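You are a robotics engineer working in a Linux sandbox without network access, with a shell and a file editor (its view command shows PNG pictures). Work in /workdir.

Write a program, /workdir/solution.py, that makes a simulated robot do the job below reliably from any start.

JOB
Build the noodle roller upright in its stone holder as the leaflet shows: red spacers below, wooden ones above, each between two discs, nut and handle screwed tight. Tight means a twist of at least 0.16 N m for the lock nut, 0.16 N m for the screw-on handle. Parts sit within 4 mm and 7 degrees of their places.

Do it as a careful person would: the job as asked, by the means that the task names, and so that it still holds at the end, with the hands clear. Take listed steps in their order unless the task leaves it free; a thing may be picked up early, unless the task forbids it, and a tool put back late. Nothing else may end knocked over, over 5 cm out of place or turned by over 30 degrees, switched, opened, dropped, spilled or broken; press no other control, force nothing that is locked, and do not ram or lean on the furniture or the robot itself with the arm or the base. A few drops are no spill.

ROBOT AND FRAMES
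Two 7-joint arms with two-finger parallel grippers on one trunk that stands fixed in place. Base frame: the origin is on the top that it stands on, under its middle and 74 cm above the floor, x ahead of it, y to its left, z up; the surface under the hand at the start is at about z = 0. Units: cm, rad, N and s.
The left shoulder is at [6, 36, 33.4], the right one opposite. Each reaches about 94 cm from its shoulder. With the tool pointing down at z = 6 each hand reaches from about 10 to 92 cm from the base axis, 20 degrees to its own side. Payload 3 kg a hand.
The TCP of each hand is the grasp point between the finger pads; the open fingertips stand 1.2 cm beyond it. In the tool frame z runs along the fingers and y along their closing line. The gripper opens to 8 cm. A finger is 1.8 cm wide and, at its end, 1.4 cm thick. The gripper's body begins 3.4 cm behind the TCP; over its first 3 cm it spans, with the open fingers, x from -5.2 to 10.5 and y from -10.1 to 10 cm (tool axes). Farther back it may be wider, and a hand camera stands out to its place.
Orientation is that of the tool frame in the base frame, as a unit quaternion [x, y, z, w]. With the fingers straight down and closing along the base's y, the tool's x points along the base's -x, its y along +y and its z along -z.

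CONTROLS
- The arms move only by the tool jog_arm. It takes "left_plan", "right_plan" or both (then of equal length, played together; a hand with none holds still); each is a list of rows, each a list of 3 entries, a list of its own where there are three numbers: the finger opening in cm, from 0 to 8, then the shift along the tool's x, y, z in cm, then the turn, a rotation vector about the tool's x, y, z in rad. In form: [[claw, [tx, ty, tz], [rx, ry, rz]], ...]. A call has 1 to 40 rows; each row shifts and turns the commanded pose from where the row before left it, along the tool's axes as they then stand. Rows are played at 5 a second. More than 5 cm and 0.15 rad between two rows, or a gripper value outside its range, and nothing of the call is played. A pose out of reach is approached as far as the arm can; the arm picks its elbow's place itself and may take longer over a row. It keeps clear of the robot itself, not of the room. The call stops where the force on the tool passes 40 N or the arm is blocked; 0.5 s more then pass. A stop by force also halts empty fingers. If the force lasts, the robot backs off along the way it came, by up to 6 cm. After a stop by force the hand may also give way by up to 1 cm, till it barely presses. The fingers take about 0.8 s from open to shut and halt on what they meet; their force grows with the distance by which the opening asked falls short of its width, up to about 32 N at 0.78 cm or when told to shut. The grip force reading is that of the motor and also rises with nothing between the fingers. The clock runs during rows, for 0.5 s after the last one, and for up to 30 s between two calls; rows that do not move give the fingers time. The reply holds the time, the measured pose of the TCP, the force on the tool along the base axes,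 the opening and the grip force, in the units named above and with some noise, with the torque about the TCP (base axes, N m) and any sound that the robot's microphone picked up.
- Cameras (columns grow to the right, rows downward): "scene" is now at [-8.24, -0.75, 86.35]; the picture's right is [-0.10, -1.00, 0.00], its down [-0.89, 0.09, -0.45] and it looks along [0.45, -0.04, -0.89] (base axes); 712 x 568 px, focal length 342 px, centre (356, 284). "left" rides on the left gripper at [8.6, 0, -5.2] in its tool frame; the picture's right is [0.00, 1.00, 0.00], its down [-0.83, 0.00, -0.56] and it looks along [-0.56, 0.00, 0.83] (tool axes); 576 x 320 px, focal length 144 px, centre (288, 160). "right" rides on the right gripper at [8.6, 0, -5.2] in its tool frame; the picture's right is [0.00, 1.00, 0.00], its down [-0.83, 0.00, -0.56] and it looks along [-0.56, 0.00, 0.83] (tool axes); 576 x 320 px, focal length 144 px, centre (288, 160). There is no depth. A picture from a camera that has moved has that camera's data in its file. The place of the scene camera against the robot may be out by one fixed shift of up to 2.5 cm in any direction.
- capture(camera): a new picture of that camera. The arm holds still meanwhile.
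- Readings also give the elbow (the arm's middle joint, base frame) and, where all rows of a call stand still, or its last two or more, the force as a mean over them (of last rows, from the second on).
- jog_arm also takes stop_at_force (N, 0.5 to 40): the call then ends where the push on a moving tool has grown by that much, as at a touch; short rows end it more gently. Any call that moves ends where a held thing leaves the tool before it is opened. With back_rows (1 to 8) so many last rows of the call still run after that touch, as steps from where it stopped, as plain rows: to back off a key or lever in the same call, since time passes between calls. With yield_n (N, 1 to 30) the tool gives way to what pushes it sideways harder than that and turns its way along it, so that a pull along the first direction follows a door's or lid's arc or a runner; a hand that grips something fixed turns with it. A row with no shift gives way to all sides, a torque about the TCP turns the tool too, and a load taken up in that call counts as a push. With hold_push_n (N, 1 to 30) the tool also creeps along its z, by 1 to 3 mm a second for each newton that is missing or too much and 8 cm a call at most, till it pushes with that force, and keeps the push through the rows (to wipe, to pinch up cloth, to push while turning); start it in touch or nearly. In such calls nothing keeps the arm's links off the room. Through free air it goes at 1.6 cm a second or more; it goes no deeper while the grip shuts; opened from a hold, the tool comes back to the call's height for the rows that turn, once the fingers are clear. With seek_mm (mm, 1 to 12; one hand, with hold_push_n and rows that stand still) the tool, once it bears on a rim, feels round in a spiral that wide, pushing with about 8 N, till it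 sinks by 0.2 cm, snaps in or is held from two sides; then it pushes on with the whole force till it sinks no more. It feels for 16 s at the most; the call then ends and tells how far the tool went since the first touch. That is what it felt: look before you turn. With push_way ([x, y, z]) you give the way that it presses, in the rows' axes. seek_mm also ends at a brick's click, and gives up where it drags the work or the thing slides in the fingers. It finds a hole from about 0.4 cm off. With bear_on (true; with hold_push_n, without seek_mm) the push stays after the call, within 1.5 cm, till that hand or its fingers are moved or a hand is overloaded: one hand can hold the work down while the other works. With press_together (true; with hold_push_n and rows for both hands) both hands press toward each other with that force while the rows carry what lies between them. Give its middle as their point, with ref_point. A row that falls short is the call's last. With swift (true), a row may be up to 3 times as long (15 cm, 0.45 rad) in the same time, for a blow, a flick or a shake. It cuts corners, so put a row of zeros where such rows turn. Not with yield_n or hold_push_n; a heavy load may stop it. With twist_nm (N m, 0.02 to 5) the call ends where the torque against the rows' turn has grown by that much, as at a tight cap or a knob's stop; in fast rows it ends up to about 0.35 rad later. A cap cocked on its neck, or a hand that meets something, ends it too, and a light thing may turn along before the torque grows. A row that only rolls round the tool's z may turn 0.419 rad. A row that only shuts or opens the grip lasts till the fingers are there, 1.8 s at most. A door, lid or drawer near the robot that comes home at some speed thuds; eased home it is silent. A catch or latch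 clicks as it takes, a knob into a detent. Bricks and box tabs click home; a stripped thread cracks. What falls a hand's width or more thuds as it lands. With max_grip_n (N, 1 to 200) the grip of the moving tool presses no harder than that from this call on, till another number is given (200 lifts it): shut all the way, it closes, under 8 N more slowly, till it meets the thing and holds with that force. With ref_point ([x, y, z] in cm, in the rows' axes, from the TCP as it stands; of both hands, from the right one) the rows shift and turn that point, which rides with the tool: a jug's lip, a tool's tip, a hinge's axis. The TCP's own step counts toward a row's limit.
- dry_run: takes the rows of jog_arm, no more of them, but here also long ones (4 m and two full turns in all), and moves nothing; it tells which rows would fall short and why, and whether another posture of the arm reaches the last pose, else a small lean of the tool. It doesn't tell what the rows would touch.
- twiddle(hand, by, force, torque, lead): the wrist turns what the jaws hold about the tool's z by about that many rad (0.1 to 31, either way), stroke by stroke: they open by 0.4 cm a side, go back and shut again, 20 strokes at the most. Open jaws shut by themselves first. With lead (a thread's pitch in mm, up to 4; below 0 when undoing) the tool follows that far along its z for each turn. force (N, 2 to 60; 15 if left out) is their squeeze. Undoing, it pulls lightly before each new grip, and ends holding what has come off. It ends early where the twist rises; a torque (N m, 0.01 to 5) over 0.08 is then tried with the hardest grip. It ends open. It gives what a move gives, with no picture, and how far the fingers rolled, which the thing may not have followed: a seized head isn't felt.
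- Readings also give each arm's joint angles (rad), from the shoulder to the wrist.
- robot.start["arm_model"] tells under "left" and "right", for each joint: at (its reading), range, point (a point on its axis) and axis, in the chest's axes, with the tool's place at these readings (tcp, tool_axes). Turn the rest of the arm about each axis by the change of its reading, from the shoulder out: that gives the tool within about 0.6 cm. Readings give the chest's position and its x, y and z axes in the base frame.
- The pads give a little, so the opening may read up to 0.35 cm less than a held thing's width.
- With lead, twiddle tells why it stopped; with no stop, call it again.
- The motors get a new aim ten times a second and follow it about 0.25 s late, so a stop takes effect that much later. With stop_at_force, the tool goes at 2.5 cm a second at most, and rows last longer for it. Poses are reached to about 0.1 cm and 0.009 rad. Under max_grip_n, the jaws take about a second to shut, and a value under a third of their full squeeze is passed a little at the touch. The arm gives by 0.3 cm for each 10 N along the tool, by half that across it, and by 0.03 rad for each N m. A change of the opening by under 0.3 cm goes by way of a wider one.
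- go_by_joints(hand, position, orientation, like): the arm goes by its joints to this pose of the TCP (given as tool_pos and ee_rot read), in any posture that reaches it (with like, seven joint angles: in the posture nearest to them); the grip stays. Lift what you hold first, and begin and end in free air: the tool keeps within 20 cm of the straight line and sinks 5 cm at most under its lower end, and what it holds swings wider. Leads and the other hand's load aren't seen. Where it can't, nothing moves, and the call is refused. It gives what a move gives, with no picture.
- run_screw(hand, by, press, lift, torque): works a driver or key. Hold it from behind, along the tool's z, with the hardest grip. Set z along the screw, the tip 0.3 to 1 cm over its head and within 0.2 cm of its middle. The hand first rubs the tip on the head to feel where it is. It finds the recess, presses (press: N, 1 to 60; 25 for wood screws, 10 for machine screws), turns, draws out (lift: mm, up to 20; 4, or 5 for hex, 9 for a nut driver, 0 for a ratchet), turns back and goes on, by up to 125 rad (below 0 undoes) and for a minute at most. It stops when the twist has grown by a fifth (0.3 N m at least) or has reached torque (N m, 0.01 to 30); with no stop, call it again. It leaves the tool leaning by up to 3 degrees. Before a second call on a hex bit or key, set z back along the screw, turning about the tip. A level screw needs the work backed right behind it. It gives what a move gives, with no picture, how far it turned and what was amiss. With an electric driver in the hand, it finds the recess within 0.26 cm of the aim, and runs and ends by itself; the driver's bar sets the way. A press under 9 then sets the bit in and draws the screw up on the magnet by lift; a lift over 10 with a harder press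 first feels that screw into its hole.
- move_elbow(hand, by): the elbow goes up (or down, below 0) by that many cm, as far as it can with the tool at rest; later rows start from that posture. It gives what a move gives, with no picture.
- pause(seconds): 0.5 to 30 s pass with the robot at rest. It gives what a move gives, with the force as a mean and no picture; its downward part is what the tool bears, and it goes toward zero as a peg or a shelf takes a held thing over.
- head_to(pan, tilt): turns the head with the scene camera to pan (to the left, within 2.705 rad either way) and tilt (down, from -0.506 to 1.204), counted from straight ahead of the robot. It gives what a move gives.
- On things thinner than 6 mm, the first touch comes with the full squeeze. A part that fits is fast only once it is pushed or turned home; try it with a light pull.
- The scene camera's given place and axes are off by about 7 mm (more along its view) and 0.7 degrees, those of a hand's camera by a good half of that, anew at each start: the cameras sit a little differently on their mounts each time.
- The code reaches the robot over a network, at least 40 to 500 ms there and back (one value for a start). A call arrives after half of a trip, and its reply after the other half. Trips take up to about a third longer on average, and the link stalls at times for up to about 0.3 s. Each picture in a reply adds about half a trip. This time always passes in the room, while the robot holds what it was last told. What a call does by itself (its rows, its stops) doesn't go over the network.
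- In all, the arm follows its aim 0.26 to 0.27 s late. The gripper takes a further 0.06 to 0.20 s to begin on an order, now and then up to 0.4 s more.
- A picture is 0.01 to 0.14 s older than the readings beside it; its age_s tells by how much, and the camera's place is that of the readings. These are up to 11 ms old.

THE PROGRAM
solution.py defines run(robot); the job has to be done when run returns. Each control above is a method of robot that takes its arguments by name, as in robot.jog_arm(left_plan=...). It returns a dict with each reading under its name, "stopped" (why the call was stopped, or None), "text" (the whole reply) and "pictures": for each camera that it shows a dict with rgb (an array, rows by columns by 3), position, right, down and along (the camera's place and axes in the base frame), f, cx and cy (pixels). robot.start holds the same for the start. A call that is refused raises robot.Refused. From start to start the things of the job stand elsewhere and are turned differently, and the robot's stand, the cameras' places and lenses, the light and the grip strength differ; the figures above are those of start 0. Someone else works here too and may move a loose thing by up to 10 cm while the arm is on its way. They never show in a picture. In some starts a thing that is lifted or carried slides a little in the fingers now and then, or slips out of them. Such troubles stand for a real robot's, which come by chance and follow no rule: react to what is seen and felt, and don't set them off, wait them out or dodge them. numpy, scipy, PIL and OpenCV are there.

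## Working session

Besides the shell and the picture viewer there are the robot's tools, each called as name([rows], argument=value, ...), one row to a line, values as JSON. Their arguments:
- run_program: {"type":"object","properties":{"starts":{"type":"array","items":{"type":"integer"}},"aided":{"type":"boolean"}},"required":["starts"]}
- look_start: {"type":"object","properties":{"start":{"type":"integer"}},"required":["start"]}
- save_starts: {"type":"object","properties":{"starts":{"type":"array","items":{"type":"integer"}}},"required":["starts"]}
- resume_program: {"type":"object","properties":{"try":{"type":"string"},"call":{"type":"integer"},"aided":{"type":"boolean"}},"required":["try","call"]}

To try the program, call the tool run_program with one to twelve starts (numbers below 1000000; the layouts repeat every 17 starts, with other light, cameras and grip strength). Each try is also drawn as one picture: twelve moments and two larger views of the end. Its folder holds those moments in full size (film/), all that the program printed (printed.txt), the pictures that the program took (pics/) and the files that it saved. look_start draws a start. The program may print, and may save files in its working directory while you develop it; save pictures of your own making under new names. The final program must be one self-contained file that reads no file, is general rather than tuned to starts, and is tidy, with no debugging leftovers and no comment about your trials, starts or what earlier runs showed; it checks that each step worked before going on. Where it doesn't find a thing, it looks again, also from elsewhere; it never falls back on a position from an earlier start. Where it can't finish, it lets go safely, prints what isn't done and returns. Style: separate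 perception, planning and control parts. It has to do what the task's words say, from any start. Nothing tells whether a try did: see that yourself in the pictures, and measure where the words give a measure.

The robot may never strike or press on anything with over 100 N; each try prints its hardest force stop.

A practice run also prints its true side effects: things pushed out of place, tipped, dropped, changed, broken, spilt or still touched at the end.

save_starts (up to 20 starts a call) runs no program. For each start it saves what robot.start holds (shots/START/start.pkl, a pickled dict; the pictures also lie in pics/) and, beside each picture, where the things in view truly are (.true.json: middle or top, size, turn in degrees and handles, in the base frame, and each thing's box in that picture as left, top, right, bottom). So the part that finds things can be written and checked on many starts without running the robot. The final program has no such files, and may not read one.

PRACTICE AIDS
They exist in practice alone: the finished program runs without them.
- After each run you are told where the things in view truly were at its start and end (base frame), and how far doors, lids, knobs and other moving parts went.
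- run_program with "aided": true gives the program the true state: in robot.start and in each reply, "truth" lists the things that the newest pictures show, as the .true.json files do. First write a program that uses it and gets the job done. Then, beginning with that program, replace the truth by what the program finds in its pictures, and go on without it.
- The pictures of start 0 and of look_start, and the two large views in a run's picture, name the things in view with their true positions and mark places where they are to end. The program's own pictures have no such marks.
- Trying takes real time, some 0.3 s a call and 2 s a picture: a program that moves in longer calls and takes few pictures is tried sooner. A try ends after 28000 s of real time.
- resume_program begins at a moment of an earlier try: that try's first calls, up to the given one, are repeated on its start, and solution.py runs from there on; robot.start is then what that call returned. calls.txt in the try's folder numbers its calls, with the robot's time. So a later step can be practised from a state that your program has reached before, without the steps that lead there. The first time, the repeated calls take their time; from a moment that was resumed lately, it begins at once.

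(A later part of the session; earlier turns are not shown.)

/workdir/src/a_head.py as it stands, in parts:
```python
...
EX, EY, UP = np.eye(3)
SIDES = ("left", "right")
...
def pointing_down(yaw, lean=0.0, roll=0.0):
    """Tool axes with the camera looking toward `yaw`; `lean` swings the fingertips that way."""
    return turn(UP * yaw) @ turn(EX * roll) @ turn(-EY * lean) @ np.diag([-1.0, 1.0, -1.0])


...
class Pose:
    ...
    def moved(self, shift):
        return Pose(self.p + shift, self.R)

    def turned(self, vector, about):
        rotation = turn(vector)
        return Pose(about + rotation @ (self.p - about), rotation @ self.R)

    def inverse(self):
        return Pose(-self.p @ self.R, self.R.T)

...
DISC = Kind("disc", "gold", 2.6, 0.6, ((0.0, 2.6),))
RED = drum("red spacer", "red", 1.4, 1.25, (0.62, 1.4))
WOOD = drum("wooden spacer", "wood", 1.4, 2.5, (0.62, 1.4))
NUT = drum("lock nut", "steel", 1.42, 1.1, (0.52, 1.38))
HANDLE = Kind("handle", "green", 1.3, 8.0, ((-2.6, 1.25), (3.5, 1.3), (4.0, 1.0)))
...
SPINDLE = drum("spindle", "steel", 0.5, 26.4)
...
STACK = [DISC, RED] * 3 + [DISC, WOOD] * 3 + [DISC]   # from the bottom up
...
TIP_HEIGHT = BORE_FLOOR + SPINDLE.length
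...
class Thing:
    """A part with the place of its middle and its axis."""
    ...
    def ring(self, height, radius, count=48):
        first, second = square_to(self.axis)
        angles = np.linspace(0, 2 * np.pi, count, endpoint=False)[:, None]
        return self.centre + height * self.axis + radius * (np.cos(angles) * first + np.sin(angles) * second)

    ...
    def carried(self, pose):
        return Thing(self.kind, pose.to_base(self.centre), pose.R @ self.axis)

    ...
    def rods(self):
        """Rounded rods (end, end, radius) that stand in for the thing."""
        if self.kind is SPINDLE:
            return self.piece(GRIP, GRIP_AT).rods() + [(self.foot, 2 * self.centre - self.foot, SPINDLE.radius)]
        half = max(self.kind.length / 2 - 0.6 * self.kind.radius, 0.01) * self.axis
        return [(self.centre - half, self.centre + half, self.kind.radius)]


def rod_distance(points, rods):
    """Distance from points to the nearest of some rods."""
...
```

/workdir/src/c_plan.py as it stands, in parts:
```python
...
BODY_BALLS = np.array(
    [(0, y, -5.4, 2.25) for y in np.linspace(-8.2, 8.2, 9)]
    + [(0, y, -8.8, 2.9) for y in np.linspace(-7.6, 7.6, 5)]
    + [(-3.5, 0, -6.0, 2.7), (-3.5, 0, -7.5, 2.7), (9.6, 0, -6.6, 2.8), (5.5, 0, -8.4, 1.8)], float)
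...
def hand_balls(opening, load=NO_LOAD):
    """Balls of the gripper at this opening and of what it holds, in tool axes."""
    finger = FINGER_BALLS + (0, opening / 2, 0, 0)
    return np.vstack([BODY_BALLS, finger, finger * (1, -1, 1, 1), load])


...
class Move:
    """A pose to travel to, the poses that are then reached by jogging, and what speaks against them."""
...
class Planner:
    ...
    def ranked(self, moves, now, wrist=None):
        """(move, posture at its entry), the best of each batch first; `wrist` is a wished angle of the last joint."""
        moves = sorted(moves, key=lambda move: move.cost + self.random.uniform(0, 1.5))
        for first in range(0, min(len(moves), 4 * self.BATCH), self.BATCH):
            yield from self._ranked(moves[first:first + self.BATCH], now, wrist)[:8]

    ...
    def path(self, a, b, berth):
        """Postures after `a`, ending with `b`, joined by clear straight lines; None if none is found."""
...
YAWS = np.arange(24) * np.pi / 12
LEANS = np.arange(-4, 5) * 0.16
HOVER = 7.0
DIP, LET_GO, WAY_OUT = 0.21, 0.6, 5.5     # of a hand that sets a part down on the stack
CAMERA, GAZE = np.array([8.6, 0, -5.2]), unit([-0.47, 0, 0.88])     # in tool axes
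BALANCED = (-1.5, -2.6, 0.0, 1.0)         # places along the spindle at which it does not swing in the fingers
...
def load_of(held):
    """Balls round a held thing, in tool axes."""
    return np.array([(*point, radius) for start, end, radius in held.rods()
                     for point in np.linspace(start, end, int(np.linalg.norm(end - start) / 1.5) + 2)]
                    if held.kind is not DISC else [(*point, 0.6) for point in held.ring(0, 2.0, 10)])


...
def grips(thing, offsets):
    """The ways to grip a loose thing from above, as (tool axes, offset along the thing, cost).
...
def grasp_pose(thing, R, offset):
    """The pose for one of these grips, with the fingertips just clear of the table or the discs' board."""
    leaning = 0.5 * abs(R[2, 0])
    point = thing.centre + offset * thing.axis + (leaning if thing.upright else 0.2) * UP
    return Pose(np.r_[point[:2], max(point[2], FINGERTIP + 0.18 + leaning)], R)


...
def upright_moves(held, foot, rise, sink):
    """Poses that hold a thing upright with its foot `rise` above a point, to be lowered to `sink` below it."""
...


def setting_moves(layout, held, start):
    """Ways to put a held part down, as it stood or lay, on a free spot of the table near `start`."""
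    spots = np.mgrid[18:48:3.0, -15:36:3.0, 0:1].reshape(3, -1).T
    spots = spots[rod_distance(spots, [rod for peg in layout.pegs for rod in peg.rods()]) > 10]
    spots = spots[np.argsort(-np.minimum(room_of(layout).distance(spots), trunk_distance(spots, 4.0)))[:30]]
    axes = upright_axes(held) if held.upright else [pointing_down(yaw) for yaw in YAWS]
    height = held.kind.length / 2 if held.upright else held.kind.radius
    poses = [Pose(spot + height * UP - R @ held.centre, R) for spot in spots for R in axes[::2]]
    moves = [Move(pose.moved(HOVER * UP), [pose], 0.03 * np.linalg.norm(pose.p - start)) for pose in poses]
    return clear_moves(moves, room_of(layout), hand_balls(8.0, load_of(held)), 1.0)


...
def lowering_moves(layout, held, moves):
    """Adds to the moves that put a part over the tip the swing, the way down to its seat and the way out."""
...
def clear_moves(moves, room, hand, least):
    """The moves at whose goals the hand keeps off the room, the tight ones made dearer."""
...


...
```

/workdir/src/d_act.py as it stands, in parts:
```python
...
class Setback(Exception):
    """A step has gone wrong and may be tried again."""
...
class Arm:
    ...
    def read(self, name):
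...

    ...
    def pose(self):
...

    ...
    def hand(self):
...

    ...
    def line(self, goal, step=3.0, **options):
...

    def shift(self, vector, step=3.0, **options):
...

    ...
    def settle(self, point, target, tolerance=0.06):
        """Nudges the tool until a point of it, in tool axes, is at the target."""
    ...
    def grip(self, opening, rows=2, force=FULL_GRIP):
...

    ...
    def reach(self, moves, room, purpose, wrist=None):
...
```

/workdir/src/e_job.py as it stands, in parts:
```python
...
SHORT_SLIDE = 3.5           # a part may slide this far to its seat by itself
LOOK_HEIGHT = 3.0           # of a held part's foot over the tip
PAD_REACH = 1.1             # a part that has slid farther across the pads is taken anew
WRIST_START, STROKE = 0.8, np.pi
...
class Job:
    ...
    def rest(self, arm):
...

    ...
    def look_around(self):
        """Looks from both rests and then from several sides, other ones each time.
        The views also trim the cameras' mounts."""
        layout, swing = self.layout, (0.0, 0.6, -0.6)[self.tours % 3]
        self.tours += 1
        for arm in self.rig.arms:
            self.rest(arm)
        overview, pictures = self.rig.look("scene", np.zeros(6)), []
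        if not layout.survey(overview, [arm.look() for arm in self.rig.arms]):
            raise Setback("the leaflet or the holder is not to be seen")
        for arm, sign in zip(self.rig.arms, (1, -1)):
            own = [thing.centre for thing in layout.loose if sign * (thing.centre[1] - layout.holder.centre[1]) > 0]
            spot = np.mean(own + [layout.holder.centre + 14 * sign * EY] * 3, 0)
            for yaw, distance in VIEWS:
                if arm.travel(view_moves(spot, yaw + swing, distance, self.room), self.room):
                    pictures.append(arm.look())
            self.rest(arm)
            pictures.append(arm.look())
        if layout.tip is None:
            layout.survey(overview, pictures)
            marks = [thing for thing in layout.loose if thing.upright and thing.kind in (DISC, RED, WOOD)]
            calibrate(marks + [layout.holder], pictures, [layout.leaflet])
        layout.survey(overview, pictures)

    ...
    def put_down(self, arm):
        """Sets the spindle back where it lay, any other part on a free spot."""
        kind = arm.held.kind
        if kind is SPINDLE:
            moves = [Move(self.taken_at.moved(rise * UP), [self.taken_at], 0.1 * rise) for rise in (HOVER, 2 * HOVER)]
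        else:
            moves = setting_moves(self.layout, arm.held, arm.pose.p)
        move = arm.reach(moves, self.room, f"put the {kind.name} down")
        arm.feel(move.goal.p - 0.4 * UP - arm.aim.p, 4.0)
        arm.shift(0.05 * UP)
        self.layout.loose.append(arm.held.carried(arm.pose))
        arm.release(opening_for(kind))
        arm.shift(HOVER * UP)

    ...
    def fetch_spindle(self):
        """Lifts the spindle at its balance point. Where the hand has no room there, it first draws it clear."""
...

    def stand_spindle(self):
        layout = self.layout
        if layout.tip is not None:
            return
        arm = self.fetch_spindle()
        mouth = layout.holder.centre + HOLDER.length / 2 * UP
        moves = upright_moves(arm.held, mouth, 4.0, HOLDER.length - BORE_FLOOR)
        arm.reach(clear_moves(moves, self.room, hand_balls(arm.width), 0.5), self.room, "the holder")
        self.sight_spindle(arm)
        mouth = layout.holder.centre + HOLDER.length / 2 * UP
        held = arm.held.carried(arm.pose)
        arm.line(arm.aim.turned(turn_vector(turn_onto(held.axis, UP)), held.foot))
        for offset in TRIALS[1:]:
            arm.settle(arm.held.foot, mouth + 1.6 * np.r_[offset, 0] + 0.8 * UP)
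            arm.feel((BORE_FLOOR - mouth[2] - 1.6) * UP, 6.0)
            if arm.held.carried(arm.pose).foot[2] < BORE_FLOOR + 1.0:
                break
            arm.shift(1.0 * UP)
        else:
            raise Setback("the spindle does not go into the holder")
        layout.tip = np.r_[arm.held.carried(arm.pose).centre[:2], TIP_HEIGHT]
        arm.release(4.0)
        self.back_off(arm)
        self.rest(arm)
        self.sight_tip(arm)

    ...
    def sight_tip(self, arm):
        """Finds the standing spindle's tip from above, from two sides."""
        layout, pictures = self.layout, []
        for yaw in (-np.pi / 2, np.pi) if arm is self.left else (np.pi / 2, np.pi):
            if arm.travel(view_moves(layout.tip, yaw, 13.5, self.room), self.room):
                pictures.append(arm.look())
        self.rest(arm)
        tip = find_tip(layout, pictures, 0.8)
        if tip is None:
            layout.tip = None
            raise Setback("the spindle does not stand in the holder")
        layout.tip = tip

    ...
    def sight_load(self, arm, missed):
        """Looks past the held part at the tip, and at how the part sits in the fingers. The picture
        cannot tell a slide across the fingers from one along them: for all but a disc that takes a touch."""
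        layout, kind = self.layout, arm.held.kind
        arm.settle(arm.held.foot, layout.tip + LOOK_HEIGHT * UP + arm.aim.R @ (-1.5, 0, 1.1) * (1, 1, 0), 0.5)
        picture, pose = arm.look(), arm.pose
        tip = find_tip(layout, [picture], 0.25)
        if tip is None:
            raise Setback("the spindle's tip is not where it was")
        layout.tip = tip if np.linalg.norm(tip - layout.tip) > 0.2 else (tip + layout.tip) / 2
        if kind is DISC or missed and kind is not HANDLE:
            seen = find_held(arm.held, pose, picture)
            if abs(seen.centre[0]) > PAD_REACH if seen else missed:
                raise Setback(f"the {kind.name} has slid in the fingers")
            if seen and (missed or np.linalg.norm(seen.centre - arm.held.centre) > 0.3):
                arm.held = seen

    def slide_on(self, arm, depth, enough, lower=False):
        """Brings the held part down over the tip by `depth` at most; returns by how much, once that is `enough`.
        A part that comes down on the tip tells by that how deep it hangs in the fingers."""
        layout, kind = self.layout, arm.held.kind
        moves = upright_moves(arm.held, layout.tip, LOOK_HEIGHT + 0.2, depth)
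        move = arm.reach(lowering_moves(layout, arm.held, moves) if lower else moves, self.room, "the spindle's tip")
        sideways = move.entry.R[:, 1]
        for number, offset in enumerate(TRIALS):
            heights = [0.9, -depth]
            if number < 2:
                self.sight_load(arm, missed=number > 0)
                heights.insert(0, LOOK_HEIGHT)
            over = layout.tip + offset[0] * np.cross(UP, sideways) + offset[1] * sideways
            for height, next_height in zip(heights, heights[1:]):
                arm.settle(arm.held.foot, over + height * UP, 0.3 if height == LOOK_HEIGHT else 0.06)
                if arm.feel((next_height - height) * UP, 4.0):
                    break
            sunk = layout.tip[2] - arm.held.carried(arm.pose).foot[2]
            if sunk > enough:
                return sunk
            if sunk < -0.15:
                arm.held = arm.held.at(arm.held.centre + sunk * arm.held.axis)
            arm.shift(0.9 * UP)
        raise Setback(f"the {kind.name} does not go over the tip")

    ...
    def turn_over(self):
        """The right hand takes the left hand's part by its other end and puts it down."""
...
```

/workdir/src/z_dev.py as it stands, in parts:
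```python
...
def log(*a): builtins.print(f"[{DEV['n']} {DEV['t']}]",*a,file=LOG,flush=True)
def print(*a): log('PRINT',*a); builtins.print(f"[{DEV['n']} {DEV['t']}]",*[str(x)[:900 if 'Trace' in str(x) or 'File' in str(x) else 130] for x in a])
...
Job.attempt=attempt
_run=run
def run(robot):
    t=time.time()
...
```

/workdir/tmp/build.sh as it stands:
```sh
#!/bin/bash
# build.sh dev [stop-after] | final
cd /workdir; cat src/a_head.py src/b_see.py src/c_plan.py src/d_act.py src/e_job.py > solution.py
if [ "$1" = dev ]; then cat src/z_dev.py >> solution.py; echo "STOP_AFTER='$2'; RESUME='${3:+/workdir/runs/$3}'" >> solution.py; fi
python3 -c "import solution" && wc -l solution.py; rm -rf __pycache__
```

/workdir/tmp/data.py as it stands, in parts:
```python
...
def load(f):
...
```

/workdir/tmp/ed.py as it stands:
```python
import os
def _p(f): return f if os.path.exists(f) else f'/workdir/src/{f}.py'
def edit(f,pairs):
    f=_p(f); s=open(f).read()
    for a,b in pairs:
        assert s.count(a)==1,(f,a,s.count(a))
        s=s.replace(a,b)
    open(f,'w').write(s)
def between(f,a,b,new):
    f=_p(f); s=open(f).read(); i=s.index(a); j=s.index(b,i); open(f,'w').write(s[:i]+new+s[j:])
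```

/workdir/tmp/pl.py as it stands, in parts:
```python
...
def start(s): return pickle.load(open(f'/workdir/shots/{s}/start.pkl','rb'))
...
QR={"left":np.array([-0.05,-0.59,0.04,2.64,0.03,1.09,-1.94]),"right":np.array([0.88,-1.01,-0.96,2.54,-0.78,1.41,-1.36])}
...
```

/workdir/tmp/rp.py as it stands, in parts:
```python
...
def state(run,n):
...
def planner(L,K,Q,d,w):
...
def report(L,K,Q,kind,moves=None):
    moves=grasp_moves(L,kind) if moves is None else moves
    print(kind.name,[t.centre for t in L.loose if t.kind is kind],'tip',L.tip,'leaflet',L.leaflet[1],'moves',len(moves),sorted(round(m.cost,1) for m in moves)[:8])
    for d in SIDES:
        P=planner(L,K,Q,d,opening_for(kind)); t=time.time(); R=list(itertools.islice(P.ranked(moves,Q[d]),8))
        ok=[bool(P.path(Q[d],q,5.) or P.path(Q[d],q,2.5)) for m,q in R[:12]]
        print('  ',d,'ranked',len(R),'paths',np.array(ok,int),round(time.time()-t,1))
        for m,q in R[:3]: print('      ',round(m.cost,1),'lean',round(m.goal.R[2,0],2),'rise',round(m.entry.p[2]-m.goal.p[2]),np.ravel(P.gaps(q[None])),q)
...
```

```bash
cd /workdir/tmp && python3 - <<'E'
exec(open('/workdir/tmp/ed.py').read())
edit('c_plan',[('''HOVER = 7.0
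''','''HOVER = 7.0
LOOK_HEIGHT = 3.0                         # of a held part's foot over the tip
'''),
('''    return np.array([(*point, radius) for start, end, radius in held.rods()
                     for point in np.linspace(start, end, int(np.linalg.norm(end - start) / 1.5) + 2)]
                    if held.kind is not DISC else [(*point, 0.6) for point in held.ring(0, 2.0, 10)])
''','''    if held.kind is DISC:
        return np.array([(*point, 0.6) for point in (held.centre, *held.ring(0, 2.0, 10))])
    return np.array([(*point, radius) for start, end, radius in held.rods()
                     for point in np.linspace(start, end, int(np.linalg.norm(end - start) / 1.5) + 2)])
'''),
('''def setting_moves(''','''def looking_shift(held):
    """The least shift, in tool axes, of a hand over the tip that lets its camera see past the held part."""
    way, balls = np.cross(EY, held.axis), np.vstack([BODY_BALLS[:-2], load_of(held)])

    def hidden(shift):
        marks = [held.foot - shift * way - depth * held.axis for depth in (LOOK_HEIGHT, LOOK_HEIGHT + 3)]
        return (rod_distance(balls[:, :3], [(CAMERA, mark, 1.0) for mark in marks]) < balls[:, 3]).any()

    return min(np.arange(-18, 18.1, 0.5), key=lambda shift: (hidden(shift), abs(shift))) * way


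def threading_moves(held, tip, depth):
    """Ways to look at the tip past a held part and then to bring the part down over it by `depth`."""
    aside = looking_shift(held)
    return [Move(move.entry.moved(move.entry.R @ aside), [move.entry, move.goal], move.cost)
            for move in upright_moves(held, tip, LOOK_HEIGHT + 0.2, depth)]


def setting_moves(''')])
edit('e_job',[("LOOK_HEIGHT = 3.0           # of a held part's foot over the tip\n",""),
("arm.aim.R @ (-1.5, 0, 1.1) * (1, 1, 0), 0.5)","arm.aim.R @ looking_shift(arm.held), 0.5)"),
("moves = upright_moves(arm.held, layout.tip, LOOK_HEIGHT + 0.2, depth)","moves = threading_moves(arm.held, layout.tip, depth)"),
('''        if kind is SPINDLE:
            moves = [Move(self''','''        if kind is SPINDLE:
            self.layout.tip = None
            moves = [Move(self'''),
('''    def stand_spindle(self):
        layout = self.layout
        if layout.tip is not None:
            return
        arm = self.fetch_spindle()
''','''    def stand_spindle(self):
        if self.layout.tip is None:
            self.insert_spindle(self.fetch_spindle())
        self.sight_tip(self.left)

    def insert_spindle(self, arm):
        layout = self.layout
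'''),
('''        held = arm.held.carried(arm.pose)
        arm.line(arm.aim.turned(''','''        layout.tip = np.r_[mouth[:2], TIP_HEIGHT]     # should it slip now, it may end up standing
        held = arm.held.carried(arm.pose)
        arm.line(arm.aim.turned('''),
('''        self.rest(arm)
        self.sight_tip(arm)
''','''        self.rest(arm)
'''),
("for yaw in (-np.pi / 2, np.pi) if arm is self.left else (np.pi / 2, np.pi):","for yaw in (-np.pi / 2, np.pi):")])
s=open('/workdir/src/z_dev.py').read()
s=s.replace("_run=run\n",'''FAULTS={0:{(DISC,2):'lift',(RED,2):'tilt',(NUT,1):'flip'},7:{(DISC,3):'table',(WOOD,1):'tilt',(HANDLE,1):'tilt'},12:{(SPINDLE,1):'lift',(RED,1):'lift',(NUT,1):'lift'},
 15:{(DISC,1):'tip',(WOOD,2):'lift',(HANDLE,1):'lift'},16:{(RED,1):'tip',(DISC,6):'table',(NUT,1):'table'},2:{(WOOD,3):'tilt',(DISC,7):'lift',(NUT,1):'flip'},
 3:{(RED,3):'tilt',(DISC,5):'lift',(HANDLE,1):'tilt'},13:{(DISC,4):'lift',(WOOD,1):'table',(NUT,1):'tip'}}
if os.path.exists('/workdir/tmp/faults.py'): exec(open('/workdir/tmp/faults.py').read())
COUNT=Counter()
def which(robot):
    d=[np.linalg.norm(np.array(pickle.load(open(f'/workdir/shots/{s}/start.pkl','rb'))['right_tool_pos'])-robot.start['right_tool_pos']) for s in range(17)]
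    return int(np.argmin(d)) if min(d)<.3 else None
def let_fall(arm):
    log('FAULT drop',arm.pose.p); held,arm.held=arm.held,None; arm.grip(arm.width+1.2,3); arm.shift(2*UP); arm.held=held; arm.grip(0.0)
    raise Setback('test drop')
_lift=Job.lift
def lift(s,arm,move):
    _lift(s,arm,move); kind=arm.held.kind; COUNT[kind]+=1
    mode=DEV['mode']=FAULTS.get(DEV['start'],{}).get((kind,COUNT[kind]))
    if mode=='lift': arm.shift(-3*UP+.9*arm.aim.R[:,0]); let_fall(arm)
    if mode in('table','tilt'):
        mv=setting_moves(s.layout,arm.held,np.array([30,10 if arm.side=='left' else -10,0]))
        if mode=='tilt':
            mv=[Move(m.entry,[m.entry.turned(1.0*m.entry.R[:,1],m.entry.p).moved(-3.5*UP)],m.cost) for m in mv]; mv=clear_moves(mv,s.room,arm.hand(),.3)
        m=arm.reach(mv,s.room,'test')
        if mode=='tilt': arm.line(m.goal)
        let_fall(arm)
    if mode=='flip': log('FAULT flip'); s.turn_over(); raise Setback('test flip')
    return arm
Job.lift=lift
_sight=Job.sight_load
def sight_load(s,arm,missed):
    _sight(s,arm,missed)
    if DEV.get('mode')=='tip': DEV['mode']=None; arm.settle(arm.held.foot,s.layout.tip+UP+.25*EY); let_fall(arm)
Job.sight_load=sight_load
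_run=run
''').replace("    t=time.time()\n    try: _run","    t=time.time(); DEV['start']=None if RESUME else which(robot); log('START',DEV['start'])\n    try: _run")
open('/workdir/src/z_dev.py','w').write(s)
E
cat > q16.py <<'E'
from rp import *
for kind,z in ((DISC,2.2),(RED,.625),(WOOD,1.25),(NUT,.55),(HANDLE,4)):
    t=Thing(kind,np.array([30,10,z])); off={DISC:.5,HANDLE:2}.get(kind,0)
    print(kind.name,[float(round(looking_shift(h)@np.cross(EY,h.axis),1)) for l in LEANS for h in [t.carried(grasp_pose(t,pointing_down(0,l),off).inverse())]])
    if kind not in(DISC,NUT):
        t=Thing(kind,np.array([30,10,kind.radius]),-EX); print('   lying',[float(round(looking_shift(h)@np.cross(EY,h.axis),1)) for l in LEANS for h in [t.carried(grasp_pose(t,pointing_down(0,l),off).inverse())]])
L,K,Q=state('020_start11',171); Q=dict(QR)
for mounted in (1,7):
  L.mounted=STACK[:mounted]
  for kind,z,ax in ((RED,1.4,-EX),(WOOD,1.4,-EX),(HANDLE,1.3,-EX),(WOOD,1.25,UP),(DISC,2.2,UP)):
    for l in (0,.48,-.48):
        t=Thing(kind,np.array([30,10,z]),ax); h=t.carried(grasp_pose(t,pointing_down(0,l),{DISC:.5,HANDLE:2}.get(kind,0)).inverse())
        mv=threading_moves(h,L.tip,1.5+kind.length/2 if kind is not HANDLE else 1.35); mv=lowering_moves(L,h,mv) if kind is not HANDLE else mv; out=[]
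        for d in SIDES:
            P=planner(L,K,Q,d,2.8); P.hand=hand_balls(2*kind.radius,load_of(h)); out.append(len(list(P.ranked(mv,Q[d]))) if mv else None)
        print(mounted,kind.name,ax,l,len(mv),out)
print(len({tuple(np.round(start(s)['right_tool_pos'])) for s in range(17)}))
E
python3 q16.py; cd ..; tmp/build.sh dev ""
```

```text
disc [4.0, 3.5, 3.0, 2.5, 1.5, 1.0, 0.0, 0.0, 0.0]
red spacer [2.0, 1.5, 1.0, 1.0, 0.0, 0.0, 0.0, 0.0, 0.0]
   lying [-12.0, -13.5, -15.5, 14.0, 10.5, 8.0, 6.5, 5.0, 4.0]
wooden spacer [2.0, 1.5, 1.0, 0.5, 0.0, 0.0, 0.0, 0.0, 0.0]
   lying [-12.0, -13.5, -16.0, 16.5, 12.0, 9.5, 7.0, 5.5, 4.0]
lock nut [2.0, 2.0, 1.5, 1.0, 0.5, 0.0, 0.0, 0.0, 0.0]
handle [2.0, 2.0, 1.5, 1.0, 0.5, 0.5, 0.0, 0.0, 0.0]
   lying [-13.0, -15.5, 0.0, 0.0, 0.0, 14.5, 11.0, 8.0, 5.0]
1 red spacer [-1. -0. -0.] 0 48 [8, 8]
1 red spacer [-1. -0. -0.] 0.48 48 [8, 7]
1 red spacer [-1. -0. -0.] -0.48 48 [0, 0]
1 wooden spacer [-1. -0. -0.] 0 48 [8, 8]
1 wooden spacer [-1. -0. -0.] 0.48 48 [8, 5]
1 wooden spacer [-1. -0. -0.] -0.48 48 [0, 0]
1 handle [-1. -0. -0.] 0 48 [8, 8]
1 handle [-1. -0. -0.] 0.48 48 [8, 8]
1 handle [-1. -0. -0.] -0.48 48 [0, 0]
1 wooden spacer [0. 0. 1.] 0 48 [8, 8]
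1 wooden spacer [0. 0. 1.] 0.48 48 [8, 8]
1 wooden spacer [0. 0. 1.] -0.48 48 [8, 5]
1 disc [0. 0. 1.] 0 48 [8, 8]
1 disc [0. 0. 1.] 0.48 48 [8, 8]
1 disc [0. 0. 1.] -0.48 48 [8, 5]
7 red spacer [-1. -0. -0.] 0 48 [8, 8]
7 red spacer [-1. -0. -0.] 0.48 48 [8, 8]
7 red spacer [-1. -0. -0.] -0.48 48 [0, 0]
7 wooden spacer [-1. -0. -0.] 0 48 [8, 8]
7 wooden spacer [-1. -0. -0.] 0.48 48 [8, 7]
7 wooden spacer [-1. -0. -0.] -0.48 48 [0, 0]
7 handle [-1. -0. -0.] 0 48 [8, 8]
7 handle [-1. -0. -0.] 0.48 48 [8, 8]
7 handle [-1. -0. -0.] -0.48 48 [0, 0]
7 wooden spacer [0. 0. 1.] 0 48 [8, 7]
7 wooden spacer [0. 0. 1.] 0.48 48 [8, 8]
7 wooden spacer [0. 0. 1.] -0.48 48 [8, 6]
7 disc [0. 0. 1.] 0 48 [8, 7]
7 disc [0. 0. 1.] 0.48 48 [8, 8]
7 disc [0. 0. 1.] -0.48 48 [8, 6]
17
2060 solution.py
```

```bash
cd /workdir/tmp && python3 - <<'E'
exec(open('/workdir/tmp/ed.py').read())
between('c_plan','def grips(','def grasp_pose(','''def grips(thing, offsets):
    """The ways to grip a loose thing from above, as (tool axes, offset along the thing, cost).
    A hand that takes a lying part leans toward its upper end, so that it still points down when the part stands."""
    yaw, offset = np.arctan2(-thing.axis[1], -thing.axis[0]), {DISC: 0.5, HANDLE: 2.0}.get(thing.kind, 0.0)
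    if thing.kind is SPINDLE:
        return [(pointing_down(yaw, lean), offset, 3 * abs(lean) + 0.2 * rank)
                for rank, offset in enumerate(offsets) for lean in LEANS[2:-2]]
    if not thing.upright:
        yaws = [yaw] if thing.kind is HANDLE else [yaw, yaw + np.pi]
        return [(pointing_down(angle, lean), offset, 3 * abs(lean - 0.4)) for angle in yaws for lean in LEANS[5:]]
    if thing.axis[2] == 1:
        yaws = [(angle, 0.0) for angle in YAWS]
    else:       # askew: the fingers have to meet its level diameter
        yaws = [(yaw + flip + swing, 8 * abs(swing)) for flip in (0, np.pi) for swing in (0, -0.15, 0.15, -0.3, 0.3)]
    return [(pointing_down(angle, lean), offset, cost + 5 * abs(lean)) for angle, cost in yaws for lean in LEANS]


''')
E
cd ..; tmp/build.sh dev ""
```

```text
2060 solution.py
```

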